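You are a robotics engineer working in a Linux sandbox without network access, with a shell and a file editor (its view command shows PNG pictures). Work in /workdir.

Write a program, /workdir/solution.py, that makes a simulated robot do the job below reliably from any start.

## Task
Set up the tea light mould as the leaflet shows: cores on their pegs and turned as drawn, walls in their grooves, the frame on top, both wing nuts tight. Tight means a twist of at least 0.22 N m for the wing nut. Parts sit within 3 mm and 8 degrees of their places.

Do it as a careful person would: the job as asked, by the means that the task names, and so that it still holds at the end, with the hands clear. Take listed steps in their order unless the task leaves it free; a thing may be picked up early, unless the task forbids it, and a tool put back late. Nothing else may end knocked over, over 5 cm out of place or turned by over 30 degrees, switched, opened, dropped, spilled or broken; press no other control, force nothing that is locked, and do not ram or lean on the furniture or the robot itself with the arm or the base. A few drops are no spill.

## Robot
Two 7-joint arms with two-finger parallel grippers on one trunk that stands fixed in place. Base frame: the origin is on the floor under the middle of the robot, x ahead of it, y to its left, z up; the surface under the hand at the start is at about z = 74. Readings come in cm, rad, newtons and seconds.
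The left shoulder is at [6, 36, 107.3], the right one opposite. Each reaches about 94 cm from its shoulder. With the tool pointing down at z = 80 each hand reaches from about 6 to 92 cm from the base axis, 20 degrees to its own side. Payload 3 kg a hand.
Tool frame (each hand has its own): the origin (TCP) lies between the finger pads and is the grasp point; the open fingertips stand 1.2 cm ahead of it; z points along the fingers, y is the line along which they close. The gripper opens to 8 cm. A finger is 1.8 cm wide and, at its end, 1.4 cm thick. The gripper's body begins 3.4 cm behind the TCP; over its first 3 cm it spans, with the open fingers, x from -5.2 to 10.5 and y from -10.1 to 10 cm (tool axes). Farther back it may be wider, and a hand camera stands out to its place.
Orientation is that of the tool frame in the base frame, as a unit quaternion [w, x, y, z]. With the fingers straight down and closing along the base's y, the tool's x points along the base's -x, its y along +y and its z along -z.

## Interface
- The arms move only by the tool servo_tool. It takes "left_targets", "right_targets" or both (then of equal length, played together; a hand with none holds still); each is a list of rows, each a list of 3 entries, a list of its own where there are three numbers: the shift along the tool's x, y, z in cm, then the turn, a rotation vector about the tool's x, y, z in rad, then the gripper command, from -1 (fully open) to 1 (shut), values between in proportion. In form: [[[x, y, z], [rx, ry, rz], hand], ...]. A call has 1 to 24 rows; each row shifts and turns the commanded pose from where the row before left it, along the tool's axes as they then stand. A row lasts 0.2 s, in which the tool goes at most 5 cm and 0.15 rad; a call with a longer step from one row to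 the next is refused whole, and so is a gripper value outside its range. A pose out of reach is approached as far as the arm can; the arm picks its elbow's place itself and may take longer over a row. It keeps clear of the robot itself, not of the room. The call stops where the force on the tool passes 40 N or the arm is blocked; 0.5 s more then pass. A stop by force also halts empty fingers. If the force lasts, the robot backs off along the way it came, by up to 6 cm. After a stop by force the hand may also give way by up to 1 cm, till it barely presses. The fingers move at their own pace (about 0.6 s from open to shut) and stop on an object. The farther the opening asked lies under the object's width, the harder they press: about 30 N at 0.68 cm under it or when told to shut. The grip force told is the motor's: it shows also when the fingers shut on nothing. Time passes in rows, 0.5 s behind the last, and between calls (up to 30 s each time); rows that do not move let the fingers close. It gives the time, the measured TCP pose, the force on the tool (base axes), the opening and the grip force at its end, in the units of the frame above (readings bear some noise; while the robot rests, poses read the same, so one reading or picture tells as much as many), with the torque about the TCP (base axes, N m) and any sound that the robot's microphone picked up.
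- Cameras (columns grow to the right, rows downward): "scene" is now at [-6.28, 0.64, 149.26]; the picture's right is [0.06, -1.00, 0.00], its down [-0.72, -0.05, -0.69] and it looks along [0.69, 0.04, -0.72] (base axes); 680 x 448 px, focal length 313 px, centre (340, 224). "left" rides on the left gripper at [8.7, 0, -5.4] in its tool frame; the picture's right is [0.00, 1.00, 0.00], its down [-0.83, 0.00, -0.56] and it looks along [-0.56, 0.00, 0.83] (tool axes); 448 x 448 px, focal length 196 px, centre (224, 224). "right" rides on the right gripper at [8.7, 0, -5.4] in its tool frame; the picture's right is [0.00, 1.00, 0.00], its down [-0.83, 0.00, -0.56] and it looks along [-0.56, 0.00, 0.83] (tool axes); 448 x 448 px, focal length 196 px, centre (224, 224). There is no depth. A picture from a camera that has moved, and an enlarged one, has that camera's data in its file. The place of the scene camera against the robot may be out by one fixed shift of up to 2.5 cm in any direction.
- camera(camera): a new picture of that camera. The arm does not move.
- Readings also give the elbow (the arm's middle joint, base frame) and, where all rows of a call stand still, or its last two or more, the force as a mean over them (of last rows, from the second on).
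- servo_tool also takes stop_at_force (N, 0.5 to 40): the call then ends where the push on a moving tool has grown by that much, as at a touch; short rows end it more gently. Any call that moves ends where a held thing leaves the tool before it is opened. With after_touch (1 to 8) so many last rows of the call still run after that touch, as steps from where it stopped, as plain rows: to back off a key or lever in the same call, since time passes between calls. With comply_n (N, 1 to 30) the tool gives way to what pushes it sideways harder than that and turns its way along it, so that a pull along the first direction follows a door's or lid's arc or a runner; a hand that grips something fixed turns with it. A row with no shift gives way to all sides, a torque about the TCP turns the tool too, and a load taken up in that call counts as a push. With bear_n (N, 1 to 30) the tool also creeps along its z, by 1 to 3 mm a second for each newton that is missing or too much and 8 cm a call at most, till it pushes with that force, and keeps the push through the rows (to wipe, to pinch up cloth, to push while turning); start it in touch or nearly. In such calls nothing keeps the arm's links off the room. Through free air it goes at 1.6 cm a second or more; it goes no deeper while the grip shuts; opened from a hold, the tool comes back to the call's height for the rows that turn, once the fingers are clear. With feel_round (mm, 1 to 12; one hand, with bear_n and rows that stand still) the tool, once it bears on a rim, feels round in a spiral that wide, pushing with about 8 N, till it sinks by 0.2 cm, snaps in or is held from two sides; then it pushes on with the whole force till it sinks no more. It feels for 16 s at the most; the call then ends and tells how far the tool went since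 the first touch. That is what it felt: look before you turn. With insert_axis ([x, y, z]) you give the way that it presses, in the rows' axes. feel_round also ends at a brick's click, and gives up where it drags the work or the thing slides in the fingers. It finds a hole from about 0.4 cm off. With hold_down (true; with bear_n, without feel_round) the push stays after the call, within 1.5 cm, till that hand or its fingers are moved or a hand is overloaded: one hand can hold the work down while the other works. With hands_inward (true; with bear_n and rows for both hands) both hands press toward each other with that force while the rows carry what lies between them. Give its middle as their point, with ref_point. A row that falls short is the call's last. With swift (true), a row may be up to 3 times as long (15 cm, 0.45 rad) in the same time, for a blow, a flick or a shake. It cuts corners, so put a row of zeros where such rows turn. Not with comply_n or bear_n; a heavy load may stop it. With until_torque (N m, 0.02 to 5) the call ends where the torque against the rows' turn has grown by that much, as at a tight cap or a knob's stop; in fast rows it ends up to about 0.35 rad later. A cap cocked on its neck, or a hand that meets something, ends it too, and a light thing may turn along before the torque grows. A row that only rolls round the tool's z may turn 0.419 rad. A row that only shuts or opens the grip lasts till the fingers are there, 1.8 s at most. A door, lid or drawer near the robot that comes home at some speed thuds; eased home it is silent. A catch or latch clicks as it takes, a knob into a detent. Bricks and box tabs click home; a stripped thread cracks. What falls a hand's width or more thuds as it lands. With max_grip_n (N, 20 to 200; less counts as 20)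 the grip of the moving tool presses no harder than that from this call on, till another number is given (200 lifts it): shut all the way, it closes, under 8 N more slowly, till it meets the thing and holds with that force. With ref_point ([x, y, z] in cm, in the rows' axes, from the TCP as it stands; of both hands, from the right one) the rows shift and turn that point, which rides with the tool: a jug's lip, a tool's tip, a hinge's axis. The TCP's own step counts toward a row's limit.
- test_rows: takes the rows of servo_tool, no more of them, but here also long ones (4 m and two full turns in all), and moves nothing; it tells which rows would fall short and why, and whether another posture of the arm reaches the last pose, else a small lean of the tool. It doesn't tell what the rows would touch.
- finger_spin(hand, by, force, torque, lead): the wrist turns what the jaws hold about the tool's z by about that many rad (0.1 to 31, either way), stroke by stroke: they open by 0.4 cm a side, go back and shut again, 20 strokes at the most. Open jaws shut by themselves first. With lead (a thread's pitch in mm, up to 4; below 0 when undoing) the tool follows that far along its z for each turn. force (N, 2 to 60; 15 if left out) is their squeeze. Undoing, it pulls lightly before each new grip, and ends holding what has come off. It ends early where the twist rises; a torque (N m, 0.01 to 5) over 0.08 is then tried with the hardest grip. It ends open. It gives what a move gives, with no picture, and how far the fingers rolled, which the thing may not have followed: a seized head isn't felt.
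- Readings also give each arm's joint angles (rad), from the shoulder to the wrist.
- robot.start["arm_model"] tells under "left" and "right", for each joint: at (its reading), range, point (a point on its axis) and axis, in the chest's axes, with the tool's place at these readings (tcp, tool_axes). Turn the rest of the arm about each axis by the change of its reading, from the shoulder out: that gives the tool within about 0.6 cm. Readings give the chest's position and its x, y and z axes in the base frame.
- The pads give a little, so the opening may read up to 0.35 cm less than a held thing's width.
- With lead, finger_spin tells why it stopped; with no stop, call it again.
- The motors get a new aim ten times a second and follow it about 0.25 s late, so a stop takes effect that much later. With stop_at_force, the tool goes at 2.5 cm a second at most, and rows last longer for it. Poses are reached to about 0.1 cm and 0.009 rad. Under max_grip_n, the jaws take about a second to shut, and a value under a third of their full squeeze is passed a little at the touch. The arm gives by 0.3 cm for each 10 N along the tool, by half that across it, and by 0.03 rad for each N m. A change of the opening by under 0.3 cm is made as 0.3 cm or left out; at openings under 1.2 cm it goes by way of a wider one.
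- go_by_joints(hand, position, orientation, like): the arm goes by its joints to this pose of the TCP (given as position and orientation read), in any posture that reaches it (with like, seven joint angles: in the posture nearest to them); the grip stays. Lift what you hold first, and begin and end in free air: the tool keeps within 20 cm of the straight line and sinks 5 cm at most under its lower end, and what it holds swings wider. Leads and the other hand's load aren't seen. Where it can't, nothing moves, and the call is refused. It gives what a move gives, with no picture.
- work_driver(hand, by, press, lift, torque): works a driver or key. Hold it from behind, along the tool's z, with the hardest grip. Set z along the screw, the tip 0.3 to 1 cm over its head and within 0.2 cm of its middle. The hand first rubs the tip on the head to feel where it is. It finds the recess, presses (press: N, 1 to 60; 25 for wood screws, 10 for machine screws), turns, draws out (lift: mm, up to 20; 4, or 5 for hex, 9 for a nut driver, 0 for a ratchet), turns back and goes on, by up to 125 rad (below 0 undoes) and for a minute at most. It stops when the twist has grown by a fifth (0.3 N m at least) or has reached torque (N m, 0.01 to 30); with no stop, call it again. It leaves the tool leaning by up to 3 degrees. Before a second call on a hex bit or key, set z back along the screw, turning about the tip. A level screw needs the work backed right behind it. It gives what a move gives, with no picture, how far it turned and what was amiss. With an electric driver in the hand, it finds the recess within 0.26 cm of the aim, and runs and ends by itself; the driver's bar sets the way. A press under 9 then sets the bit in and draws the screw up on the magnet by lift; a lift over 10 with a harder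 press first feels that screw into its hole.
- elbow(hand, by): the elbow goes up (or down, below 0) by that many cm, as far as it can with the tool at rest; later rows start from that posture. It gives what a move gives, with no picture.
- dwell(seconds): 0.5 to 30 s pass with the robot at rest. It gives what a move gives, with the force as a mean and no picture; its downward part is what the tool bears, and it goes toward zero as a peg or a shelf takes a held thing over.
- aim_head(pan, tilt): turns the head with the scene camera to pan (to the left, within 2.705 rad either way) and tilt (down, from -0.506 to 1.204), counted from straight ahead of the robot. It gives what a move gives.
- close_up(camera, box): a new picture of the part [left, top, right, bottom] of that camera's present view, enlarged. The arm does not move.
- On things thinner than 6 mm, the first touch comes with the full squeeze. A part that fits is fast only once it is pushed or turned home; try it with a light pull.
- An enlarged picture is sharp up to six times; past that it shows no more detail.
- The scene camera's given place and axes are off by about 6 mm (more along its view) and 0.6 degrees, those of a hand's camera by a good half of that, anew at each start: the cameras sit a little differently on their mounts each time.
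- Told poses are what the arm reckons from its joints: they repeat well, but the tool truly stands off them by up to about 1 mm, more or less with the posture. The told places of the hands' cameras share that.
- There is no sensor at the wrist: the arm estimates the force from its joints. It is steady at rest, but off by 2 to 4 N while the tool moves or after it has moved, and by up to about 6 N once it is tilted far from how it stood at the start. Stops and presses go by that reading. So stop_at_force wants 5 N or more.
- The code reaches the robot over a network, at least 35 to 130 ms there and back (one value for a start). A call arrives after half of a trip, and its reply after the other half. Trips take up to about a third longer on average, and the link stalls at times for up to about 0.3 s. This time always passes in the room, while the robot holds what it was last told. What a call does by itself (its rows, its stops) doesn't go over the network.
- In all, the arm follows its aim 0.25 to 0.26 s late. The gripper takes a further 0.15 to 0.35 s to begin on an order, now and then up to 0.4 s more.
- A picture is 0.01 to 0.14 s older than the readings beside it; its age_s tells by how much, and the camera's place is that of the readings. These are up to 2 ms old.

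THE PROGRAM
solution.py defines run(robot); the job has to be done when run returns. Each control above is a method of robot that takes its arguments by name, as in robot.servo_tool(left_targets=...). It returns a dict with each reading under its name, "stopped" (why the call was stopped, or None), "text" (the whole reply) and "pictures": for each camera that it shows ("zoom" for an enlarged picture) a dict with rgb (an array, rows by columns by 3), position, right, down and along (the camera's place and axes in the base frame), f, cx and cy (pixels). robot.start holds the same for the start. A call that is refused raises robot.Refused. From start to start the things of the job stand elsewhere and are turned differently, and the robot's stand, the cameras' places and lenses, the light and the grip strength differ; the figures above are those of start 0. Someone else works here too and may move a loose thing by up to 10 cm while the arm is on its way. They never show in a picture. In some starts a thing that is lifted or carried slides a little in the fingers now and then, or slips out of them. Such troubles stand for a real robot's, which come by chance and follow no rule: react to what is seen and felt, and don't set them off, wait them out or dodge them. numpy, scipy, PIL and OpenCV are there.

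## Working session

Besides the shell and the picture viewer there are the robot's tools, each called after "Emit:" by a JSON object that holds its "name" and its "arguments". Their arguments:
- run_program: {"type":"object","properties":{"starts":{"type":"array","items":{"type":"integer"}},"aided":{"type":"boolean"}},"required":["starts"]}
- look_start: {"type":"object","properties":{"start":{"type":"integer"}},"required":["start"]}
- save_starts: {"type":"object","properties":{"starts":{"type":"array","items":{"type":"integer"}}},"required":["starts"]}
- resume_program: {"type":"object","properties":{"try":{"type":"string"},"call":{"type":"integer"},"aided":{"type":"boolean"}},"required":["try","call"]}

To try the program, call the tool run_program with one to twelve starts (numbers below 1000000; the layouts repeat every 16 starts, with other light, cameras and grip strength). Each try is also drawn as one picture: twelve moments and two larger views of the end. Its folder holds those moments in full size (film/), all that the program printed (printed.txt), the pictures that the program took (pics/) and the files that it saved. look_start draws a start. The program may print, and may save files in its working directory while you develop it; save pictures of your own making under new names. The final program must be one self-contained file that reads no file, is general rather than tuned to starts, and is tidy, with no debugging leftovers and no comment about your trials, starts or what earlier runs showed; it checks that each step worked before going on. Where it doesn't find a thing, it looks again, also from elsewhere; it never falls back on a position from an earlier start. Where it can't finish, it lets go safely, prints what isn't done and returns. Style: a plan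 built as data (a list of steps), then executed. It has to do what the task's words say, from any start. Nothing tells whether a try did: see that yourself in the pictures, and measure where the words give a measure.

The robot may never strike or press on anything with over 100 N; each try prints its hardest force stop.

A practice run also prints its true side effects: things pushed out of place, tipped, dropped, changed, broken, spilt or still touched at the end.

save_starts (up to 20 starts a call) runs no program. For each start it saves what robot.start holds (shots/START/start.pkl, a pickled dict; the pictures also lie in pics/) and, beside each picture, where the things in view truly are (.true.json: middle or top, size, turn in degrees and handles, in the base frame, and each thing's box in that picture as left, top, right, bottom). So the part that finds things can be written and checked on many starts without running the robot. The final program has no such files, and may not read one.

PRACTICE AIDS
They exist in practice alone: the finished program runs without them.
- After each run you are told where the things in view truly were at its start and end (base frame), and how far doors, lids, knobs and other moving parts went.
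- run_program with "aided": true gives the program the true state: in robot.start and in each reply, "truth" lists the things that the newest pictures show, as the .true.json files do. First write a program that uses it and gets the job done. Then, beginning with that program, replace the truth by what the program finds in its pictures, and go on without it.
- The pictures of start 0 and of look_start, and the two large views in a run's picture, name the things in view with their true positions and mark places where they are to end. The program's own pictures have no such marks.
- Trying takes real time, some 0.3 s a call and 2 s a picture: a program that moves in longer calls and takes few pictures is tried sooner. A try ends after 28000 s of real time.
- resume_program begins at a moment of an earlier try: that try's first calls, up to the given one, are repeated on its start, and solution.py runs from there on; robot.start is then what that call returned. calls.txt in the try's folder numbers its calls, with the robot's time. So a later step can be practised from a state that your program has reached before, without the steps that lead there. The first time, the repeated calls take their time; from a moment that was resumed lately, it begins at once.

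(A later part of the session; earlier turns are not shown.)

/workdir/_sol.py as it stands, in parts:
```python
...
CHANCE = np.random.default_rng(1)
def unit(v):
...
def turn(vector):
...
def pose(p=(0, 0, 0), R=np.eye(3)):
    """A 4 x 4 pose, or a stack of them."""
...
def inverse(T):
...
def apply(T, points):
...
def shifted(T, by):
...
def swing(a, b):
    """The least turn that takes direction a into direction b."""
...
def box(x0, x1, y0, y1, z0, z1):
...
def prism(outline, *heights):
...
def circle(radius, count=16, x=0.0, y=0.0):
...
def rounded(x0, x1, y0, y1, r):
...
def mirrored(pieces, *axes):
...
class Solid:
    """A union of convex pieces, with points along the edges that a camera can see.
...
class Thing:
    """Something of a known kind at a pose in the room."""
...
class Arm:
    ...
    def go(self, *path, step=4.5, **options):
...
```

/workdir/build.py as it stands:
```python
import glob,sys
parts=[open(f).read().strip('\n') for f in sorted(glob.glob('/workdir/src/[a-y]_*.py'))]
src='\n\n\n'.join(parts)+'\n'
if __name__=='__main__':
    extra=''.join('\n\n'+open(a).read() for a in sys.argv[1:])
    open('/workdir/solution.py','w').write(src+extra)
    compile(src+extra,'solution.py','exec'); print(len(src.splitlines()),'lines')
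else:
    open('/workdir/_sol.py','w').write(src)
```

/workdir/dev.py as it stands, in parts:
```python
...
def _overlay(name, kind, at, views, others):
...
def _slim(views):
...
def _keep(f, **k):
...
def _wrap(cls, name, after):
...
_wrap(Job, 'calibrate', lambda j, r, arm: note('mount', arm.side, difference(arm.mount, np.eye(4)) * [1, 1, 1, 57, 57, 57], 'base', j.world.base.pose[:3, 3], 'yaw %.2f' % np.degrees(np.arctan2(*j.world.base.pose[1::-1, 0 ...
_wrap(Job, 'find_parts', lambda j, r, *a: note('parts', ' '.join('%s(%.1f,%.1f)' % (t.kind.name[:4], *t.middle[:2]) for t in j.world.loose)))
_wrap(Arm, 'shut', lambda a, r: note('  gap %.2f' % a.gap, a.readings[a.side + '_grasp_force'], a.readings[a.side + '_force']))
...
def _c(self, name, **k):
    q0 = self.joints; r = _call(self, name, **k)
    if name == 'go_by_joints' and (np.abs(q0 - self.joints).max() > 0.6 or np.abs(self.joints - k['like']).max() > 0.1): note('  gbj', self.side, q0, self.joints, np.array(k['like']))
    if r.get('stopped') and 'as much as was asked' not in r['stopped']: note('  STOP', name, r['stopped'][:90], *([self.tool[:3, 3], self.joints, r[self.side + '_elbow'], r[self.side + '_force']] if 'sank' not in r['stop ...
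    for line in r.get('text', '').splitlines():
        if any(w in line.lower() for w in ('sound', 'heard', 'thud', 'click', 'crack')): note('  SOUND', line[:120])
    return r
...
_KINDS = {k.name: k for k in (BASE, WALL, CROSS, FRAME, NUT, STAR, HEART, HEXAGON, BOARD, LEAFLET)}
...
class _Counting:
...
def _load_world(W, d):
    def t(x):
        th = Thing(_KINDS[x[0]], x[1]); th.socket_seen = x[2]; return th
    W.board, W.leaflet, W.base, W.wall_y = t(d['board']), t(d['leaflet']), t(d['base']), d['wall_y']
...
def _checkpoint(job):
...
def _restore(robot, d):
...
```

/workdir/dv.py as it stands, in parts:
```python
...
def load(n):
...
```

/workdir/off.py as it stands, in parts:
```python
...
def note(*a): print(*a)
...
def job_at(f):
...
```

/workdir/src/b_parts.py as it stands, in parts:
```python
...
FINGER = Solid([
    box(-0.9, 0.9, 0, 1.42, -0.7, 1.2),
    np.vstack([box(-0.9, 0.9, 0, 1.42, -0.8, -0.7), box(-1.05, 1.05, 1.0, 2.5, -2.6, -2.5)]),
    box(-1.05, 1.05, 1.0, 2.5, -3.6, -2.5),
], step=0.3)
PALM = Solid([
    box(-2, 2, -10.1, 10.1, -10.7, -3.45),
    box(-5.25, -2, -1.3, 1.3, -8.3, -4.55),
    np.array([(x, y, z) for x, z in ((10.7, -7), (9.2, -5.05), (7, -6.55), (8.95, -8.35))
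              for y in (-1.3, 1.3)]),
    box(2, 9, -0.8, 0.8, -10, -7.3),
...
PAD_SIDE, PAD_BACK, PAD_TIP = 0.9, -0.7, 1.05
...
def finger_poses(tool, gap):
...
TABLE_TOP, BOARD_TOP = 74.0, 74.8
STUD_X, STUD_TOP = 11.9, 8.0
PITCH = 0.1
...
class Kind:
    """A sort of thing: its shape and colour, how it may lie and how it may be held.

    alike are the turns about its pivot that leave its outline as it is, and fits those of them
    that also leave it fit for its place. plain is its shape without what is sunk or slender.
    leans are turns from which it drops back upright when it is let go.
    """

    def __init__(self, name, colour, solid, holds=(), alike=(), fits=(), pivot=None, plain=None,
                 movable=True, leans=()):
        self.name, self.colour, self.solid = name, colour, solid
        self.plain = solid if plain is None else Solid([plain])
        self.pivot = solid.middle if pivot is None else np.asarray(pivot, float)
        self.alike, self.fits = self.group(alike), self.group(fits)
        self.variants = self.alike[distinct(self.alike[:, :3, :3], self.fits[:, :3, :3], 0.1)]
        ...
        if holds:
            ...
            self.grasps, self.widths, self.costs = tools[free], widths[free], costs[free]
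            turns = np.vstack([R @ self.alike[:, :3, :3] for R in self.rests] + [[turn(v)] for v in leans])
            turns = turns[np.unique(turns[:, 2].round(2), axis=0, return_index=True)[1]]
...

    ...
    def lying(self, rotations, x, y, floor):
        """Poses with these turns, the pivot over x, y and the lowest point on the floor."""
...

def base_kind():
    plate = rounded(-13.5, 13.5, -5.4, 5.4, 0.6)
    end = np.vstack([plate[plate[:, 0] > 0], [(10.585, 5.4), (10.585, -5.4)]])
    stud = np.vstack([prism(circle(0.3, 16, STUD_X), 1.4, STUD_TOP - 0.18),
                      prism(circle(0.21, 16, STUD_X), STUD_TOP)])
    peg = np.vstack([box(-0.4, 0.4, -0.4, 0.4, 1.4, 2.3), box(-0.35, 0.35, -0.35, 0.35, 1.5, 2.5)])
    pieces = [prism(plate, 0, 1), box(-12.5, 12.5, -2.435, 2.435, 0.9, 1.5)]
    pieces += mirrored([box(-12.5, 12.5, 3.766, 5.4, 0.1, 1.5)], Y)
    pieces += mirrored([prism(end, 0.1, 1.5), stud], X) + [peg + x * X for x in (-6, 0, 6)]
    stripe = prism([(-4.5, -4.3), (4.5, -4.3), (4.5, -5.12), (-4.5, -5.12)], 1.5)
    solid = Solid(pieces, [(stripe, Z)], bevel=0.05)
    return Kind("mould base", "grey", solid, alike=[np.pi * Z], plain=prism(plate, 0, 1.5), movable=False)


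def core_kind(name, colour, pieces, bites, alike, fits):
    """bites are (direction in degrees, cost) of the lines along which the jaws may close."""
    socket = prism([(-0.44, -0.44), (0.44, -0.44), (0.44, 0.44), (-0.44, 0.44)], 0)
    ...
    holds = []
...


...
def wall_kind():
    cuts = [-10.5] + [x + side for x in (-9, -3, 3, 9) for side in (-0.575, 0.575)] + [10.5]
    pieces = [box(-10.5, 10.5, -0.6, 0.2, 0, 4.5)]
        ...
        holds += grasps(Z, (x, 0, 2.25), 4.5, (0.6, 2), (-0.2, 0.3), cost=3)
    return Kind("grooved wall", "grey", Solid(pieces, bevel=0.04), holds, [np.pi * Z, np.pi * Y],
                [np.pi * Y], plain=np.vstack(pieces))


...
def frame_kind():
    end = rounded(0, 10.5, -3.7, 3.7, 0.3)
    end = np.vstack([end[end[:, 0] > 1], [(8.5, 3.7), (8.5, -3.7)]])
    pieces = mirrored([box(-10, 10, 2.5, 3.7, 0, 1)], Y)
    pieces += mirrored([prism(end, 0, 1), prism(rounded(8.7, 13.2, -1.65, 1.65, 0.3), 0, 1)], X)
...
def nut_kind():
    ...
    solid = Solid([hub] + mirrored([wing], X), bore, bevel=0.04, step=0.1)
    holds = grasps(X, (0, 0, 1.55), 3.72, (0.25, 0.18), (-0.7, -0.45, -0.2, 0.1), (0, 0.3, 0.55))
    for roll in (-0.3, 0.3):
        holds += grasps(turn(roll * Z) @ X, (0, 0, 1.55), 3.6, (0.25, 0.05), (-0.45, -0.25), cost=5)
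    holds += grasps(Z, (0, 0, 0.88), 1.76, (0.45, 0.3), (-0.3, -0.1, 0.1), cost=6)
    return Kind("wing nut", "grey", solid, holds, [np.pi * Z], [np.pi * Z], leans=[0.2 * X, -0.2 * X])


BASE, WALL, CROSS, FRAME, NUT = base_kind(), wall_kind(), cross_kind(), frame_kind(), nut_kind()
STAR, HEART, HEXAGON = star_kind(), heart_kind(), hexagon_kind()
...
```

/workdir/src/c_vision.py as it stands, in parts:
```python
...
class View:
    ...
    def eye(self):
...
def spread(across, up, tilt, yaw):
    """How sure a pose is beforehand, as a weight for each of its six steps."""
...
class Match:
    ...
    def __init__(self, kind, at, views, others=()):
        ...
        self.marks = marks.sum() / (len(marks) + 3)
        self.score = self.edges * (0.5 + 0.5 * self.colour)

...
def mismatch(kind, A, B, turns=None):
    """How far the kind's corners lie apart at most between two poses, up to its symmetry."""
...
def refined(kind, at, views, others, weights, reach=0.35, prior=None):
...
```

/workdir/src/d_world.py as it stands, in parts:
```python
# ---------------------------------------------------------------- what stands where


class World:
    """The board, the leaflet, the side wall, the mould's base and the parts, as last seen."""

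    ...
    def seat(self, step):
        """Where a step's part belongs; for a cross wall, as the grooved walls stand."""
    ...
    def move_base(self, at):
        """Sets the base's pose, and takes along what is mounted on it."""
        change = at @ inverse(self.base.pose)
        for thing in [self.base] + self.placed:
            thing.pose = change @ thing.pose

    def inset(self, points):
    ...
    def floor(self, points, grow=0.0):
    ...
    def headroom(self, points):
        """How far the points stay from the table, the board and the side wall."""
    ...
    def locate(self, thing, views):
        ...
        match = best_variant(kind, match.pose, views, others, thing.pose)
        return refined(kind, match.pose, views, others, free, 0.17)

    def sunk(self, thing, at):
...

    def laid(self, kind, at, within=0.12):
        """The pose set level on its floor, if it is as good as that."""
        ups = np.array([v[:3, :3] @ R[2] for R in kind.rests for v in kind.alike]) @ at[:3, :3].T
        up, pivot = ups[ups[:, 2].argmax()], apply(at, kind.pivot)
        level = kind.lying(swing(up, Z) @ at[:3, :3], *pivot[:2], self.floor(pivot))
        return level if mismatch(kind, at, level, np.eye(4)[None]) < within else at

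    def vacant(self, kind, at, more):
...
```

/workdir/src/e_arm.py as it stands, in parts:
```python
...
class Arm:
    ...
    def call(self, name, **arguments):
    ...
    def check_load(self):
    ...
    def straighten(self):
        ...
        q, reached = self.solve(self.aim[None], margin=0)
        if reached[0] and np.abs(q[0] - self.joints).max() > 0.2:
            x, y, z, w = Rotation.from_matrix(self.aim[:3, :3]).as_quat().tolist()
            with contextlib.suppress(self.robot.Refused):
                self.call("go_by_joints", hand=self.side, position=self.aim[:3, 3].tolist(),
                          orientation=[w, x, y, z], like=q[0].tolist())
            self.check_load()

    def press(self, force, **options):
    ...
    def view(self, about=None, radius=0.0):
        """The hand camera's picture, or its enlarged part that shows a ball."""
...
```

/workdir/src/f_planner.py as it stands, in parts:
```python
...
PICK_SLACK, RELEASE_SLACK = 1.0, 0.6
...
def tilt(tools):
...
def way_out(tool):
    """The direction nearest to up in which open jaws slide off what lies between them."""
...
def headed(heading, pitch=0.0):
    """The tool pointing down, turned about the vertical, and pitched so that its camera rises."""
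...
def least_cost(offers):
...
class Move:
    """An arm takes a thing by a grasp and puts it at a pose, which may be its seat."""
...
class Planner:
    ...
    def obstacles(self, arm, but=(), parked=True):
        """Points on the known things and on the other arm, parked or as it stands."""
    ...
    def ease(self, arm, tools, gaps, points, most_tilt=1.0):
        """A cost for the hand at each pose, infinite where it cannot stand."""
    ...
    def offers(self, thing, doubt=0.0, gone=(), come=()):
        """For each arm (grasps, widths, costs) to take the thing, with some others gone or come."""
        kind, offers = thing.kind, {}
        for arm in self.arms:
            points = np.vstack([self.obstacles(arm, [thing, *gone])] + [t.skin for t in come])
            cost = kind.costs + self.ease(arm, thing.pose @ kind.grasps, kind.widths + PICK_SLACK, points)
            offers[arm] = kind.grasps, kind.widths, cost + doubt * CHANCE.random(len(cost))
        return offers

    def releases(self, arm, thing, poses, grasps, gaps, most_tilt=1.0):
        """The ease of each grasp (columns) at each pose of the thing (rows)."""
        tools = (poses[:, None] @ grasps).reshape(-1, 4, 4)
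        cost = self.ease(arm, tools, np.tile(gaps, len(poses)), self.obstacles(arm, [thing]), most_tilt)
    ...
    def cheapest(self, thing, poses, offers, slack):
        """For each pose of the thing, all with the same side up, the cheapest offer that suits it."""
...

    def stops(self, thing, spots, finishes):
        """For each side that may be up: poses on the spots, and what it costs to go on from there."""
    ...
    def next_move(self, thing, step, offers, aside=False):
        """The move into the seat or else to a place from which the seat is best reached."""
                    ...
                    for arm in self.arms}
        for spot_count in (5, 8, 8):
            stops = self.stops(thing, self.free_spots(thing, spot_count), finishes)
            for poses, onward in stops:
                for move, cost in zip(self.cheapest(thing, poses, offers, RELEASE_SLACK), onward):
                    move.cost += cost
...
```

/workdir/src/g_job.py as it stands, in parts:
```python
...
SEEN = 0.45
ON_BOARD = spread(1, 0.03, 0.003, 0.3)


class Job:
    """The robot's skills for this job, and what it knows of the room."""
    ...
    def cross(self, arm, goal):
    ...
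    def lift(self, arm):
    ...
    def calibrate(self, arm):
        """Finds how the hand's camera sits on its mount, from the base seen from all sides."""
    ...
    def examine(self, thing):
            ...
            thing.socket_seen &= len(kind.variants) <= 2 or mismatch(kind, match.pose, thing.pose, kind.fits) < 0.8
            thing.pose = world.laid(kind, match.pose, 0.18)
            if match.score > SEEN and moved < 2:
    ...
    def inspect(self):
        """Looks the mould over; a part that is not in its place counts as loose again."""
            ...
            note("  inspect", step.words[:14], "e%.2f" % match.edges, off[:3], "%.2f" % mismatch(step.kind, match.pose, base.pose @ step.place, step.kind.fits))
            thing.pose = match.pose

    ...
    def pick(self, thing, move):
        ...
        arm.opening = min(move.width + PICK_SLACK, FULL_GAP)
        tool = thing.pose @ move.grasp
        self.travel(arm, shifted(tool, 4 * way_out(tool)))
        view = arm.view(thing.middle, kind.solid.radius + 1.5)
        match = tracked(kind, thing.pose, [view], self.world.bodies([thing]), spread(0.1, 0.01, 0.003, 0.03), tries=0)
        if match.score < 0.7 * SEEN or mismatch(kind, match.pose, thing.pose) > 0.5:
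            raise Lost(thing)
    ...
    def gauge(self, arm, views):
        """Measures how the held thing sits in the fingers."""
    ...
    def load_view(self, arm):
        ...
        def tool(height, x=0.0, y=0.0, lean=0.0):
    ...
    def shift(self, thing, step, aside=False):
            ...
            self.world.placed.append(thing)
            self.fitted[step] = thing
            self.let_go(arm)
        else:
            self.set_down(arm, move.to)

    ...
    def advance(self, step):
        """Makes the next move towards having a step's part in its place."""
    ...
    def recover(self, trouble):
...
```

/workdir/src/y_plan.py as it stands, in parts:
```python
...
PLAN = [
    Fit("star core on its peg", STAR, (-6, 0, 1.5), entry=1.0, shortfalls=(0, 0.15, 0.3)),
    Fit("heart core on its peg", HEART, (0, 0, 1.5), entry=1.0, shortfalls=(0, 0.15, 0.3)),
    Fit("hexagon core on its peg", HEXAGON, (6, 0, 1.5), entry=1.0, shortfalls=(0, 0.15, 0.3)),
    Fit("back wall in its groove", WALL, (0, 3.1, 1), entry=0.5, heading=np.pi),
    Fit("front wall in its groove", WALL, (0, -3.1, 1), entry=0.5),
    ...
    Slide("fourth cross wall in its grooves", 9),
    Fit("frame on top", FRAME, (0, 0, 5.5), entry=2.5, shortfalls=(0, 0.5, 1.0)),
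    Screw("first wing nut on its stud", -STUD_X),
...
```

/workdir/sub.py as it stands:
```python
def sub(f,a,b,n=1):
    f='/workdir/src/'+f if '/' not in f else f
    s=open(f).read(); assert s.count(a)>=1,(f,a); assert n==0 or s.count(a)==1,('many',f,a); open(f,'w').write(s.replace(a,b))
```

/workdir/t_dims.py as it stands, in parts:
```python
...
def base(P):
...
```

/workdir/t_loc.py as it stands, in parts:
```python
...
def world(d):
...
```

```bash
cd /workdir && python3 - <<'E'
from sub import sub
s=open('src/b_parts.py').read()
a=s.index('def base_kind'); b=s.index('def core_kind')
s=s[:a]+'''def base_kind():
    plate = rounded(-13.5, 13.5, -5.38, 5.38, 0.55)
    end = np.vstack([plate[plate[:, 0] > 0], [(10.58, 5.38), (10.58, -5.38)]])
    stud = np.vstack([prism(circle(0.3, 16, STUD_X), 1.4, STUD_TOP - 0.18),
                      prism(circle(0.21, 16, STUD_X), STUD_TOP)])
    peg = np.vstack([box(-0.4, 0.4, -0.4, 0.4, 1.4, 2.4), box(-0.35, 0.35, -0.35, 0.35, 1.5, 2.6)])
    pieces = [prism(plate, 0, 1.1), box(-12.5, 12.5, -2.44, 2.44, 0.9, BASE_TOP)]
    pieces += mirrored([box(-12.5, 12.5, 3.765, 5.38, 0.1, BASE_TOP)], Y)
    pieces += mirrored([prism(end, 0.1, BASE_TOP), stud], X) + [peg + x * X for x in (-6, 0, 6)]
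    stripe = prism([(-4.5, -4.3), (4.5, -4.3), (4.5, -5.1), (-4.5, -5.1)], BASE_TOP)
    solid = Solid(pieces, [(stripe, Z)], bevel=0.05)
    return Kind("mould base", "grey", solid, alike=[np.pi * Z], plain=prism(plate, 0, BASE_TOP),
                movable=False)


'''+s[b:]
s=s.replace('STUD_X, STUD_TOP = 11.9, 8.0','BASE_TOP, FRAME_TOP, STUD_TOP, STUD_X = 1.6, 6.6, 8.0, 11.95')
s=s.replace('(-0.575, 0.575)','(-0.55, 0.55)').replace('Solid(pieces, bevel=0.04), holds, [np.pi * Z, np.pi * Y]','Solid(pieces, bevel=0.05), holds, [np.pi * Z, np.pi * Y]')
s=s.replace('-3.7, 3.7','-3.68, 3.68').replace('(8.5, 3.7), (8.5, -3.7)','(8.52, 3.68), (8.52, -3.68)').replace('2.5, 3.7, 0, 1','2.51, 3.68, 0, 1')
s=s.replace("(0.25, 0.05), (-0.45, -0.25), cost=5)","(0.25, 0.05), (-0.52, -0.25), (0, 0.5), cost=5)")
s=s.replace('leans=[0.2 * X, -0.2 * X])','\n                leans=np.outer((0.2, -0.2, 0.4, -0.4, 0.58, -0.58), X))').replace('[np.pi * Z], \n','[np.pi * Z],\n')
open('src/b_parts.py','w').write(s)
s=open('src/y_plan.py').read()
s=s.replace(', 1.5)',', BASE_TOP)').replace('3.1, 1)','3.1, 1.1)').replace('(0, 0, 5.5), entry=2.5','(0, 0, 5.6), entry=2.4')
open('src/y_plan.py','w').write(s)
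sub('e_arm.py','''        if reached[0] and np.abs(q[0] - self.joints).max() > 0.2:
            x, y, z, w = Rotation.from_matrix(self.aim[:3, :3]).as_quat().tolist()
            with contextlib.suppress(self.robot.Refused):
                self.call("go_by_joints", hand=self.side, position=self.aim[:3, 3].tolist(),
                          orientation=[w, x, y, z], like=q[0].tolist())
            self.check_load()
''','''        count = int(np.abs(q[0] - self.joints).max() / 0.25 + 0.2) * reached[0]
        x, y, z, w = Rotation.from_matrix(self.aim[:3, :3]).as_quat().tolist()
        for like in np.linspace(self.joints, q[0], count + 1)[1:]:
            with contextlib.suppress(self.robot.Refused):
                self.call("go_by_joints", hand=self.side, position=self.aim[:3, 3].tolist(),
                          orientation=[w, x, y, z], like=like.tolist())
            self.check_load()
''')
sub('d_world.py','''        return refined(kind, match.pose, views, others, free, 0.17)
''','''        match = refined(kind, match.pose, views, others, free, 0.17)
        hover = self.headroom(apply(match.pose, kind.solid.corners)).min()
        for at, weights in ((self.laid(kind, match.pose), ON_BOARD),
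                            (shifted(match.pose, -hover * Z), spread(1, 0.01, 0.1, 0.1))):
            if mismatch(kind, at, match.pose) < 0.45:
                resting = refined(kind, at, views, others, weights, 0.17)
                if resting.edges > match.edges - 0.06:
                    return resting
        return match
''')
sub('d_world.py','''    def laid(self, kind, at, within=0.12):
        """The pose set level on its floor, if it is as good as that."""''','''    def laid(self, kind, at):
        """The nearest pose in which the kind lies level on the board or the table."""''')
sub('d_world.py','''        level = kind.lying(swing(up, Z) @ at[:3, :3], *pivot[:2], self.floor(pivot))
        return level if mismatch(kind, at, level, np.eye(4)[None]) < within else at
''','''        return kind.lying(swing(up, Z) @ at[:3, :3], *pivot[:2], self.floor(pivot))
''')
sub('d_world.py','''# ---------------------------------------------------------------- what stands where

''','''# ---------------------------------------------------------------- what stands where

ON_BOARD = spread(1, 0.01, 0.002, 0.3)

''')
sub('g_job.py','''ON_BOARD = spread(1, 0.03, 0.003, 0.3)
''','')
sub('g_job.py','thing.pose = world.laid(kind, match.pose, 0.18)','thing.pose = match.pose')
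import re
for f in ('src/g_job.py','src/f_planner.py','dev.py'):
    s=open(f).read(); s=re.sub(r'(laid\([^()]*), np\.inf\)',r'\1)',s); open(f,'w').write(s)
sub('g_job.py','''            self.fitted[step] = thing
            self.let_go(arm)
''','''            self.fitted[step] = thing
            self.let_go(arm)
            thing.pose = shifted(move.to, (self.world.seat(step) - move.to)[:3] @ np.r_[thing.kind.pivot, 1])
''')
sub('c_vision.py','''        self.score = self.edges * (0.5 + 0.5 * self.colour)''','''        self.score = self.edges * (0.5 + 0.5 * max(self.colour, 0.6 * kind.shiny))''')
sub('b_parts.py','''movable=True, leans=()):
        self.name, self.colour, self.solid = name, colour, solid''','''movable=True, shiny=False, leans=()):
        self.name, self.colour, self.solid, self.shiny = name, colour, solid, shiny''')
sub('b_parts.py','''[np.pi * Z], [np.pi * Z],
                leans''','''[np.pi * Z], [np.pi * Z], shiny=True,
                leans''')
s=open('dev.py').read()
s=s.replace("_wrap(Job, 'find_parts', lambda j, r, *a: note(","""_TRUTH = {}
def _fp(j, r, views):
    _N[0] += 1; _keep('o%03d_survey.jpg' % _N[0], kind='wing nut', at=None, views=_slim(views), truth=_TRUTH.get('all'))
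_wrap(Job, 'find_parts', _fp)
_wrap(Job, 'find_parts', lambda j, r, *a: note(""")
s=s.replace("    if r.get('stopped') and","    if r.get('truth'):\n        _TRUTH['last'] = r['truth']\n        if name == 'camera': _TRUTH['all'] = (_TRUTH.get('all', []) + [r['truth']])[-4:]\n    if r.get('stopped') and")
s+='''
def truth(*names): return [(t['name'][:5], t['centre'], t['yaw'], t['tilt'], t['foot_top_z'][0]) for t in _TRUTH.get('last', []) if any(n in t['name'] for n in names)]
'''
open('dev.py','w').write(s)
E
cat > dev_nut.py <<'E'
def run(robot):
    job = _restore(_Counting(robot), _pickle.loads(CP)); W = job.world
    try:
        W.base.pose[2, 3] = 74.8
        for s, t in job.fitted.items(): t.pose = W.base.pose @ s.place
        for arm in job.arms: job.calibrate(arm)
        job.inspect()
        def let_go(arm):
            if not (arm.load and arm.load.thing in W.placed): return Job.let_go(job, arm)
            nut = arm.load.thing
            job.gauge(arm, [job.load_view(arm)]); note('held', truth('wing', 'frame'), nut.pose[:3, 3], nut.pose[2, :3], 'tool', arm.tool[:3, 3], 'stud', (W.base.pose @ pose((-STUD_X, 0, 8)))[:3, 3])
            arm.load = None
            for k in range(10):
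                r = arm.call('finger_spin', hand=arm.side, by=6.28, lead=1.0, torque=0.3)
                v = arm.view(nut.middle, 5); _overlay('spin', NUT, nut.pose, [v], ()); arm.view()
                note('spin', arm.tool[:3, 3], r['stopped'], {k: v for k, v in r.items() if not k.startswith(('left', 'right', 'chest', 'head')) and k not in ('text', 'pictures', 'truth', 'stopped')}, r[arm.side + '_force'], truth('wing', 'frame', 'base'))
                if r['stopped']: break
            note(r['text'][-500:])
            arm.aim, arm.opening = arm.tool, arm.gap; job.lift(arm)
        job.let_go = let_go
        for step in PLAN[10:12]:
            for _ in range(6):
                note('STEP', step.words, _checkpoint(job))
                try: job.advance(step)
                except Trouble as t:
                    note('TROUBLE', t); job.recover(t)
                if step in job.fitted: break
        note('END cp', _checkpoint(job))
    except Exception:
        note(_tb.format_exc()[-700:])
E
python3 mkcp.py 024_start4 442; python3 build.py dev.py dev_cp.py dev_nut.py; python3 - <<'E'
exec(open('/workdir/off.py').read())
j=job_at('runs/024_start4/cp557.pkl'); P=j.planner
t=[t for t in j.world.loose if t.kind is NUT][0]; t.pose=j.world.laid(NUT,t.pose)
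for at in (t.pose, NUT.lying(turn(np.radians(4)*Z)@NUT.rests[2],63.3,-14.5,74.8)):
    t.pose=at; o=P.offers(t); t0=time.time(); m=P.next_move(t,PLAN[11],o); print(least_cost(o),m.cost,time.time()-t0,m.arm and (m.arm.side,m.width,np.degrees(tilt(t.pose@m.grasp)),np.degrees(tilt(m.to@m.grasp)),m.to[2,:3],m.to[:3,3]))
E
```

```text
1959 lines
7.4936446135951895 32.36226503181478 64.18826508522034 ('right', np.float64(1.76), np.float64(0.0006710617410394703), np.float64(14.999999999999996), array([0., 1., 0.]), array([ 51.2 , -18.84,  75.55]))
2.114739622626827 11.452407509972314 9.67673134803772 ('right', np.float64(3.72), np.float64(14.999999999999945), np.float64(41.768447882412275), array([0.  , 0.55, 0.84]), array([ 63.93, -18.88,  75.21]))
```

```bash
cd /workdir && tail -c 600 solution.py | head -20 && ls runs | tail -3
```

```text
uth('wing', 'frame', 'base'))
                if r['stopped']: break
            note(r['text'][-500:])
            arm.aim, arm.opening = arm.tool, arm.gap; job.lift(arm)
        job.let_go = let_go
        for step in PLAN[10:12]:
            for _ in range(6):
                note('STEP', step.words, _checkpoint(job))
                try: job.advance(step)
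                except Trouble as t:
                    note('TROUBLE', t); job.recover(t)
                if step in job.fitted: break
        note('END cp', _checkpoint(job))
    except Exception:
        note(_tb.format_exc()[-700:])
023_start1
023_start4
024_start4
```

Emit:
{"name": "resume_program", "arguments": {"try": "024_start4", "call": 442, "aided": true}}

```text
start 4: the program ran to its end; ended at 1509 s after 203 calls; force stops 0; side effects: none; picture: runs/025_start4/film.png
truly, at the start (base frame, cm): mould base middle [60.3, 8.6, 78.8], turned -88.0 degrees; star core middle [69.1, -29.5, 76.1], turned 158.0 degrees; heart core middle [76.4, 16.1, 76.1], turned -68.0 degrees; hexagon core middle [41.5, -7.2, 75.3], turned 91.0 degrees; grooved wall middle [67.3, 27.5, 77.0], turned 173.0 degrees; grooved wall middle [47.0, -27.5, 77.0], turned -92.0 degrees; cross wall middle [55.2, 34.0, 76.8], turned -16.0 degrees; cross wall middle [68.7, 18.5, 76.8], turned -143.0 degrees; cross wall middle [80.0, -15.0, 76.5], turned -114.0 degrees; cross wall middle [58.9, -17.2, 76.8], turned -170.0 degrees; clamp frame middle [48.5, 8.2, 75.3], turned -88.0 degrees; wing nut middle [68.3, 9.7, 75.5], turned 58.0 degrees; wing nut middle [63.3, -14.5, 75.5], turned 4.0 degrees; work board middle [60.3, 8.6, 74.4], turned -88.0 degrees
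truly, at the end (base frame, cm): mould base middle [60.3, 8.6, 78.8], turned -88.0 degrees; star core middle [60.2, 14.6, 77.7], turned -87.0 degrees; heart core middle [60.3, 8.5, 77.7], turned -88.0 degrees; hexagon core middle [60.5, 2.6, 77.7], turned 92.0 degrees; grooved wall middle [63.4, 8.7, 78.1], turned 92.0 degrees; grooved wall middle [57.1, 8.5, 78.1], turned -88.0 degrees; cross wall middle [59.9, 17.6, 78.4], turned 92.0 degrees; cross wall middle [60.1, 11.6, 78.4], turned 92.0 degrees; cross wall middle [60.6, -0.4, 78.4], turned -87.0 degrees; cross wall middle [60.4, 5.6, 78.4], turned -88.0 degrees; clamp frame middle [60.2, 8.5, 80.9], turned -88.0 degrees; wing nut middle [59.2, 35.9, 75.4], turned 53.0 degrees; wing nut middle [62.6, -14.7, 75.5], turned -84.0 degrees; work board middle [60.3, 8.6, 74.4], turned -88.0 degrees; mould leaflet middle [94.8, 18.3, 87.3], turned -99.0 degrees
```

```bash
cd /workdir && grep -v "inspect" runs/025_start4/log.txt | cut -c1-230 | head -70
```

```text
 211 mount left [ 0.12 -0.04  0.28 -0.01  0.23  0.26] base [60.25  8.56 74.8 ] yaw -87.87
 231 mount right [ 0.69  0.4  -0.7   2.34 -0.43 -1.16] base [60.3   8.53 74.8 ] yaw -87.23
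 237     o001_tr_mould e0.68 c0.70 [ 0.07  0.08 -0.  ] [-0.  -0.   0.3]
 237 STEP first wing nut on its stud 478
 245     o002_loc_wing e0.84 c0.44 [68.04 39.12 75.84] moved [-0.02  0.33  0.01] up [-0.  0.  1.] off level 0.01
 246   move wing nut left cost 0.1 w3.72 tilt 0>0 home grasp [0.  0.  1.7]
 249     o003_tr_wing e0.85 c0.45 [0.04 0.05 0.  ] [ 0.   0.  -0.1]
 252   gap 3.69 31.8 [-0.1, 0.6, 0.4]
 254     o004_tr_wing e0.90 c0.62 [ 0.06 -0.04  0.07] [ 1.2 -0.1 -0. ]
 254   move wing nut left cost 0.0 w3.69 tilt 0>0 home grasp [-0.07  0.05  1.63]
 257     o005_tr_wing e0.90 c0.48 [-0.01  0.02 -0.04] [ 0.2 -0.2  0.1]
 258     o006_tr_mould e0.72 c0.85 [-0.07 -0.03  0.  ] [ 0.  0. -1.]
 260     o007_tr_wing e0.89 c0.48 [-0. -0. -0.] [ 0.1 -0.1  0.1]
 261     o008_tr_mould e0.65 c0.76 [-0.02 -0.16 -0.  ] [-0.  -0.  -0.3]
 265 insert 0 0 left -0.33 [-0.3, 0.8, 0.3]
 266     o009_tr_wing e0.88 c0.48 [-0.01  0.03  0.03] [-0.1 -0.   0. ]
 266 held [('clamp', [60.2, 8.5, 80.9], -88.0, 0, 80.4), ('wing ', [60.1, 21.4, 85.1], -28.0, 2, 84.0), ('wing ', [63.3, -14.5, 75.5], 4.0, 90, 74.8)] [60.07 21.42 84.13] [0. 0. 1.] tool [60.05 21.45 85.77] stud [60.06 21.35 84.78
 280   STOP finger_spin the grip shut on nothing [59.99 21.48 85.47] [ 0.15  0.38  0.1   2.18 -0.02  0.59 -0.76] [24.89, 32.21, 133.71] [0.9, 0.7, 0.5]
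 280 spin [59.99 21.48 85.47] the grip shut on nothing {'time': 954.1, 'fingers rolled': 2.094, 'strokes': 2} [0.9, 0.7, 0.5] [('mould', [60.3, 8.6, 78.8], -88.0, 0, 74.8), ('clamp', [60.2, 8.5, 80.9], -88.0, 0, 80.4), ('wing ', [
 280 ight_orientation: [-0.002, -0.001, 1.0, 0.001]
right_force: [0.4, -0.8, 0.1]
right_mean force: [0.47, -0.81, 0.01]
right_ft_torque: [0.28, 0.25, 0.03]
right_finger_gap: 8.02
right_grasp_force: 0.1
right_joint angles: [0.035, -0.483, 0.0, 2.429, 0.002, 1.197, 0.031]
right_elbow: [-1.41, -36.29, 139.09]
chest position: [-0.0, 0.01, 107.3]
chest axes: [[1.0, 0.0, 0.0], [0.0, 1.0, 0.0], [0.0, 0.0, 1.0]]
head pan, tilt: [0.002, 0.859]
fingers rolled: 2.094
strokes: 2
stopped: the grip shut on nothing
 281 STEP second wing nut on its stud 507
 289     o011_loc_wing e0.64 c0.53 [ 63.05 -14.4   75.54] moved [-0.27  0.19  0.02] up [0. 1. 0.] off level 0.01
 300   move wing nut right cost 11.5 w3.72 tilt 15>42 [ 63.93 -18.88  75.21] grasp [0.   1.   1.25]
 307     o012_tr_wing e0.88 c0.46 [-0.02 -0.03  0.  ] [-0.  -0.   0.2]
 311   gap 2.36 32.0 [0.7, -0.3, 5.2]
 314 TROUBLE the wing nut was not between the fingers as meant
 340 parts wing(53.2,30.8)
 340 STEP second wing nut on its stud 532
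 354     o014_loc_wing e0.74 c0.79 [53.21 30.77 75.45] moved [-0.03 -0.08  0.12] up [ 0.   -0.88 -0.48] off level 0.00
 417   move wing nut left cost 28.6 w3.72 tilt 2>30 [53.18 34.21 75.55] grasp [ 0.   -1.06  1.57]
 434     o015_tr_wing e0.73 c0.80 [-0.02 -0.   -0.  ] [ 0.   0.  -0.3]
 437   gap 3.65 31.1 [0.6, -0.2, -0.2]
 439     o016_tr_wing e0.87 c0.62 [0.   0.02 0.07] [ 1.1  0.7 -0.2]
 502   move wing nut left cost 23.1 w3.65 tilt 2>29 [53.18 34.21 75.55] grasp [-0.02 -0.98  1.62]
 523     o017_tr_wing e0.78 c0.77 [ 0.02 -0.05 -0.1 ] [ 2.8 -0.1 -0.3]
 528 STEP second wing nut on its stud 554
 534     o018_loc_wing e0.76 c0.74 [53.41 35.28 75.54] moved [ 0.23  0.05 -0.01] up [-0.26 -0.97 -0.  ] off level 0.01
 591   move wing nut left cost 32.9 w1.76 tilt 0>15 [52.3  34.72 75.55] grasp [-0.2  -0.74  0.88]
 603     o019_tr_wing e0.74 c0.86 [ 0.06 -0.05 -0.  ] [-0.   0.  -0.4]
 606   gap 1.71 33.9 [0.6, -0.2, 0.3]
 609     o020_tr_wing e0.75 c0.66 [-0.12  0.03 -0.04] [-0.3 -1.1 -0.4]
 666   move wing nut left cost 23.5 w1.71 tilt 0>14 [64.15 35.68 75.55] grasp [-0.07 -0.82  0.85]
 705     o021_tr_wing e0.75 c0.69 [ 0.03  0.07 -0.06] [-1.2  0.2 -0.3]
 711 STEP second wing nut on its stud 579
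 716     o022_loc_wing e0.81 c0.67 [65.28 35.84 75.45] moved [ 0.1   0.16 -0.1 ] up [ 0.28 -0.96  0.  ] off level 0.14
 772   move wing nut left cost 34.5 w1.76 tilt 1>15 [65.17 34.66 75.55] grasp [ 0.2  -0.74  0.88]
 792     o023_tr_wing e0.79 c0.87 [-0.02 -0.05  0.  ] [-0.  -0.  -0.8]
 796   gap 1.75 33.1 [0.4, -0.6, 2.8]
 799     o024_tr_wing e0.86 c0.66 [0.01 0.04 0.19] [-0.1  0.1 -0.2]
 910   move wing nut left cost 44.9 w1.75 tilt 1>0 [62.9  34.85 75.55] grasp [ 0.19 -0.55  0.87]
 953     o025_tr_wing e0.82 c0.67 [ 0.05 -0.02 -0.06] [-0.6  0.6  0. ]
 962 STEP second wing nut on its stud 603
 968     o026_loc_wing e0.80 c0.74 [62.15 35.57 75.53] moved [-0.03  0.   -0.02] up [ 0.26 -0.97 -0.  ] off level 0.02
1027   move wing nut left cost 33.0 w1.76 tilt 0>15 [62.69 34.68 75.55] grasp [ 0.2  -0.74  0.88]
1044     o027_tr_wing e0.79 c0.86 [ 0.02 -0.05 -0.  ] [-0.  -0.   0.5]
1048   gap 1.75 33.5 [-0.3, -0.5, 3.1]
1051     o028_tr_wing e0.82 c0.66 [ 0.04 -0.02  0.08] [0.  0.  0.2]
```

```bash
cd /workdir && grep -E "^(over|touch|spin)" runs/013_start3/printed.txt | cut -c1-150; python3 - <<'E'
from sub import sub
import pickle, numpy as np
for n in (278,410,442,557):
    try:
        B=pickle.load(open('runs/024_start4/cp%d.pkl'%n,'rb'))['world']['base'][1]; print(n,np.linalg.svd(B[:3,:3])[1])
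    except Exception as e: print(e)
sub('d_world.py','''        change = at @ inverse(self.base.pose)
        for thing in [self.base] + self.placed:
            thing.pose = change @ thing.pose
''','''        for thing in self.placed:
            thing.pose = at @ inverse(self.base.pose) @ thing.pose
        self.base.pose = at
''')
sub('b_parts.py','''    leans are turns from which it drops back upright when it is let go.
''','')
sub('b_parts.py','movable=True, shiny=False, leans=()):','movable=True, shiny=False):')
sub('b_parts.py','''for R in self.rests] + [[turn(v)] for v in leans])''','''for R in self.rests])''')
s=open('src/b_parts.py').read()
a=s.index('    holds = grasps(X, (0, 0, 1.55)'); b=s.index('BASE, WALL, CROSS')
s=s[:a]+'''    holds = grasps(X, (0, 0, 1.55), 3.72, (0.25, 0.18), (-0.45, -0.2, 0.1), (0, 0.4))
    holds += grasps(Z, (0, 0, 0.88), 1.76, (0.45, 0.3), (-0.3, -0.1, 0.1), cost=6)
    for x in (-1.5, 1.5):
        holds += grasps(Y, (x, 0, 1.5), 0.36, (0.4, 0.3), (-0.5, -0.2), (0, 0.4), cost=7)
    kind = Kind("wing nut", "grey", solid, holds, [np.pi * Z], [np.pi * Z], shiny=True)
    kind.set_downs = kind.set_downs[:1]
    return kind


def tip_pinches(at):
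    """(grasps, widths, costs) on the wing tips of a lying nut, with the fingers just off its floor."""
    tips = np.array([apply(at, box(x, x, -0.18, 0.18, 1.3, 1.75)) for x in (-1.86, 1.86)])
    floor, axis = apply(at, NUT.solid.corners)[:, 2].min(), unit(at[:3, 0] * (1, 1, 0))
    found = []
    for side, pitch in itertools.product((axis, -axis), np.arange(-0.8, 0.85, 0.1)):
        R = turn(pitch * side) @ np.c_[np.cross(Z, side), side, -Z]
        height = floor + 0.1 - (FINGER.pieces[0] @ R[2]).min()
        spots = np.r_[tips.mean((0, 1))[:2], height] + np.outer(np.linspace(-1, 1, 41), np.cross(Z, side))
        x, _, z = np.moveaxis((tips - spots[:, None, None]) @ R, -1, 0)
        inside = np.minimum(PAD_SIDE - np.abs(x), FINGER.high[2] - z)
        hold = inside.max(-1).min(-1) + 0.2 * inside.mean((1, 2))
        if hold.max() > 0.12 and abs(at[2, 0]) < 0.35:
            found.append((inverse(at) @ pose(spots[hold.argmax()], R), 3.68, 3 * (0.9 - hold.max())))
    return found


'''+s[b:]
s=s.replace('"""(grasps, widths, costs) on the wing tips','"""Grasps on the wing tips')
open('src/b_parts.py','w').write(s)
sub('f_planner.py','''        kind, offers = thing.kind, {}
        for arm in self.arms:
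            points = np.vstack([self.obstacles(arm, [thing, *gone])] + [t.skin for t in come])
            cost = kind.costs + self.ease(arm, thing.pose @ kind.grasps, kind.widths + PICK_SLACK, points)
            offers[arm] = kind.grasps, kind.widths, cost + doubt * CHANCE.random(len(cost))
''','''        kind, offers = thing.kind, {}
        holds = list(zip(kind.grasps, kind.widths, kind.costs))
        if kind is NUT and abs(thing.pose[2, 2]) < 0.7:
            holds += tip_pinches(thing.pose)
        grasps, widths, costs = (np.array(v) for v in zip(*holds))
        for arm in self.arms:
            points = np.vstack([self.obstacles(arm, [thing, *gone])] + [t.skin for t in come])
            cost = costs + self.ease(arm, thing.pose @ grasps, widths + PICK_SLACK, points)
            offers[arm] = grasps, widths, cost + doubt * CHANCE.random(len(cost))
''')
sub('f_planner.py','''    def stops(self, thing, spots, finishes):''','''    def rightings(self, thing, poses, offers, slack):
        """Like cheapest, for a nut: let go near upright it drops onto its foot, else it comes nearer."""
        moves = [Move() for _ in poses]
        pitches = headed(0.0, np.arange(-0.7, 1.12, 0.05))
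        for arm, (grasps, widths, costs) in offers.items():
            ways = []
            for k in np.argsort(costs)[:min(80, np.isfinite(costs).sum())]:
                leaning = NUT.lying(pitches @ grasps[k, :3, :3].T, 0, 0, 0)
                tools = leaning @ grasps[k]
                fingers = apply(finger_poses(tools, widths[k] + slack)[0], FINGER.corners)[..., 2].min(-1)
                drop = np.maximum(0, 0.4 - np.minimum(apply(tools, PALM.corners)[..., 2].min(-1), fingers + 0.25))
                lean = np.arccos(np.clip(leaning[:, 2, 2], -1, 1))
                price = np.where((lean < 0.6) & (drop < 0.15), 10 * lean ** 2, 10 + 6 * lean) + 8 * drop
                for j in np.argsort(price + 2 * tilt(tools))[:3:2]:
                    ways.append((price[j] + costs[k], k, shifted(leaning[j], drop[j] * Z)))
            for price, k, leaning in sorted(ways, key=lambda way: way[0])[:12]:
                cost = price + self.releases(arm, thing, poses @ leaning, grasps[[k]], widths[[k]] + slack, 1.15)
                moves = [min(move, Move(c, arm, grasps[k], widths[k], at @ leaning))
                         for move, c, at in zip(moves, cost[:, 0], poses)]
        return moves

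    def stops(self, thing, spots, finishes):''')
sub('f_planner.py','''                settled = np.array([world.laid(kind, at) for at in poses])
                cost = np.array([move.cost for move in self.cheapest(thing, settled, finishes, PICK_SLACK)])
''','''                cost = np.array([move.cost for move in self.cheapest(thing, poses, finishes, PICK_SLACK)])
''')
sub('f_planner.py','''        for spot_count in (5, 8, 8):
''','''        reaching = self.rightings if kind is NUT else self.cheapest
        for spot_count in (5, 8, 8):
''')
sub('f_planner.py','zip(self.cheapest(thing, poses, offers, RELEASE_SLACK), onward)','zip(reaching(thing, poses, offers, RELEASE_SLACK), onward)')
sub('g_job.py','''        tool = thing.pose @ move.grasp
        arm.go(shifted(tool, 3.5 * way_out(tool)), stop_at_force=12)
''','''        tool = thing.pose @ move.grasp
        low = min(self.world.headroom(apply(T, FINGER.corners)).min() for T in finger_poses(tool, arm.opening))
        tool = shifted(tool, -low * Z * (low < 0.15))
        arm.go(shifted(tool, 3.5 * way_out(tool)), stop_at_force=12)
''')
s=open('dev.py').read()
s=s.replace("th = Thing(_KINDS[x[0]], x[1]);","th = Thing(_KINDS[x[0]], pose(x[1][:3, 3], Rotation.from_matrix(x[1][:3, :3]).as_matrix()));")
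open('dev.py','w').write(s)
E
cat > t1.py <<'E'
exec(open('/workdir/off.py').read())
j=job_at('runs/024_start4/cp557.pkl'); P=j.planner
t=[t for t in j.world.loose if t.kind is NUT][0]
print(len(NUT.grasps))
for r,(x,y,h) in itertools.product(range(6),((49,-13,0.3),(72,-20,1.7),(53,31,4))):
    t.pose=NUT.lying(turn(h*Z)@NUT.rests[r],x,y,74.8); t0=time.time(); o=P.offers(t); m=P.next_move(t,PLAN[11],o)
    print(NUT.rests[r][2],(x,y),'%.1f %.1f %.0fs'%(least_cost(o),m.cost,time.time()-t0),m.arm and '%s w%.1f tilt %.0f>%.0f lean %.0f %s'%(m.arm.side,m.width,np.degrees(tilt(t.pose@m.grasp)),np.degrees(tilt(m.to@m.grasp)),np.degrees(np.arccos(m.to[2,2].clip(-1,1))),m.to[:3,3]))
E
python3 t1.py
```

```text
over [54.73, 14.77, 84.98] F [0.2, 0.7, -0.9] T [0.0, -0.04, -0.01] gap 3.67 23.1 j7 0.651 None
touch [54.84, 14.83, 84.52] F [-0.8, -0.2, 0.2] T [0.1, -0.22, -0.2] gap 3.67 23.1 j7 0.663 stopped in row 7 (left hand): the force on the tool change
spin [54.76, 15.0, 84.53] F [-0.2, 0.9, -1.2] T [-0.06, -0.08, -0.07] gap 5.58 0.0 j7 -2.229 None
spin [54.79, 15.04, 84.4] F [-0.5, 1.0, -0.8] T [-0.06, -0.2, -0.16] gap 5.58 0.0 j7 -2.295 None
spin [54.75, 15.04, 84.33] F [0.5, 0.4, -0.7] T [0.01, 0.1, -0.04] gap 5.58 0.1 j7 -2.306 None
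278 [1. 1. 1.]
410 [1.00030074 1.00012395 1.00009021]
442 [1.0081492  1.00335315 1.00243998]
557 [1.24500156 1.09459416 1.06801216]
856
[0. 0. 1.] (49, -13) 0.1 0.2 1s right w3.7 tilt 0>0 lean 0 [60.67 -3.44 82.16]
[0. 0. 1.] (72, -20) 0.1 0.2 0s right w3.7 tilt 0>0 lean 0 [60.67 -3.44 82.16]
[0. 0. 1.] (53, 31) 0.1 0.4 1s left w3.7 tilt 0>0 lean 0 [60.67 -3.44 82.16]
[0.26 0.97 0.  ] (49, -13) 6.0 15.5 3s right w3.7 tilt 29>46 lean 16 [ 51.87 -15.71  75.  ]
[0.26 0.97 0.  ] (72, -20) 6.0 15.8 2s right w3.7 tilt 23>46 lean 21 [ 69.78 -14.98  75.07]
[0.26 0.97 0.  ] (53, 31) 6.0 15.8 2s left w3.7 tilt 29>46 lean 16 [62.45 35.57 75.  ]
[0. 1. 0.] (49, -13) 4.0 14.4 3s right w3.7 tilt 29>46 lean 16 [ 51.87 -15.71  75.  ]
[0. 1. 0.] (72, -20) 4.0 15.0 2s right w3.7 tilt 23>49 lean 18 [ 69.82 -15.01  75.04]
[0. 1. 0.] (53, 31) 4.0 14.9 2s left w3.7 tilt 40>32 lean 18 [62.5  35.57 75.04]
[ 0.26 -0.97  0.  ] (49, -13) 6.0 16.1 3s right w3.7 tilt 40>32 lean 18 [ 52.11 -16.17  75.04]
[ 0.26 -0.97  0.  ] (72, -20) 6.0 15.7 2s right w3.7 tilt 29>46 lean 16 [ 69.86 -15.03  75.  ]
[ 0.26 -0.97  0.  ] (53, 31) 6.0 17.7 2s left w3.7 tilt 29>32 lean 30 [62.69 35.57 75.17]
[-0.   -0.88 -0.48] (49, -13) 5.3 24.6 4s left w3.7 tilt 34>52 lean 32 [68.56 33.28 75.2 ]
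[-0.   -0.88 -0.48] (72, -20) 5.3 23.6 3s right w3.7 tilt 34>52 lean 32 [ 69.62 -14.89  75.2 ]
[-0.   -0.88 -0.48] (53, 31) 5.3 31.5 3s left w3.7 tilt 23>29 lean 67 [63.12 35.57 75.49]
[ 0.  0. -1.] (49, -13) 9.9 40.3 3s right w0.4 tilt 0>63 lean 117 [ 51.32 -15.39  77.28]
[ 0.  0. -1.] (72, -20) 9.9 40.3 2s right w0.4 tilt 0>63 lean 117 [ 60.87 -20.71  77.28]
[ 0.  0. -1.] (53, 31) 10.6 41.1 1s left w0.4 tilt 0>63 lean 117 [62.63 36.36 77.28]
```

```bash
cd /workdir && python3 - <<'E'
from sub import sub
sub('f_planner.py','abs(thing.pose[2, 2]) < 0.7','thing.pose[2, 2] < 0.7')
s=open('dev_nut.py').read()
s=s.replace("        for arm in job.arms: job.calibrate(arm)\n","")
s=s.replace("note(r['text'][-500:])","note(r['text'][-150:].replace('\\n', ' | '))").replace("truth('wing', 'frame', 'base'))","[t for t in truth('wing', 'frame', 'base') if t[1][2] > 77])")
s=s.replace("if r['stopped']: break","if r['stopped'] or 'twist' in r['text'] and 'no stop' not in r['text'] and r.get('fingers rolled', 9) < 6: break").replace("for _ in range(6):","for _ in range(4):")
open('dev_nut.py','w').write(s)
E
python3 build.py dev.py dev_cp.py dev_nut.py
```

```text
2003 lines
```

Emit:
{"name": "resume_program", "arguments": {"try": "024_start4", "call": 442, "aided": true}}

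```text
start 4: the program ran to its end; ended at 1230 s after 104 calls; force stops 0; side effects: none; picture: runs/026_start4/film.png
truly, at the start (base frame, cm): mould base middle [60.3, 8.6, 78.8], turned -88.0 degrees; star core middle [69.1, -29.5, 76.1], turned 158.0 degrees; heart core middle [76.4, 16.1, 76.1], turned -68.0 degrees; hexagon core middle [41.5, -7.2, 75.3], turned 91.0 degrees; grooved wall middle [67.3, 27.5, 77.0], turned 173.0 degrees; grooved wall middle [47.0, -27.5, 77.0], turned -92.0 degrees; cross wall middle [55.2, 34.0, 76.8], turned -16.0 degrees; cross wall middle [68.7, 18.5, 76.8], turned -143.0 degrees; cross wall middle [80.0, -15.0, 76.5], turned -114.0 degrees; cross wall middle [58.9, -17.2, 76.8], turned -170.0 degrees; clamp frame middle [48.5, 8.2, 75.3], turned -88.0 degrees; wing nut middle [68.3, 9.7, 75.5], turned 58.0 degrees; wing nut middle [63.3, -14.5, 75.5], turned 4.0 degrees; work board middle [60.3, 8.6, 74.4], turned -88.0 degrees
truly, at the end (base frame, cm): mould base middle [60.6, 10.1, 78.8], turned -86.0 degrees; star core middle [60.2, 16.1, 77.7], turned -86.0 degrees; heart core middle [60.5, 10.1, 77.7], turned -86.0 degrees; hexagon core middle [61.0, 4.2, 77.7], turned 94.0 degrees; grooved wall middle [63.6, 10.4, 78.2], turned 94.0 degrees; grooved wall middle [57.4, 9.9, 78.1], turned -86.0 degrees; cross wall middle [59.9, 19.1, 78.4], turned 95.0 degrees; cross wall middle [60.3, 13.1, 78.4], turned 95.0 degrees; cross wall middle [61.2, 1.1, 78.4], turned -85.0 degrees; cross wall middle [60.7, 7.1, 78.4], turned -85.0 degrees; clamp frame middle [60.5, 10.2, 81.7], turned -86.0 degrees; wing nut middle [59.7, 22.0, 82.4], turned -95.0 degrees; wing nut middle [54.2,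 -13.5, 75.5], turned -84.0 degrees; work board middle [60.3, 8.6, 74.4], turned -88.0 degrees; mould leaflet middle [94.8, 18.3, 87.3], turned -99.0 degrees
```

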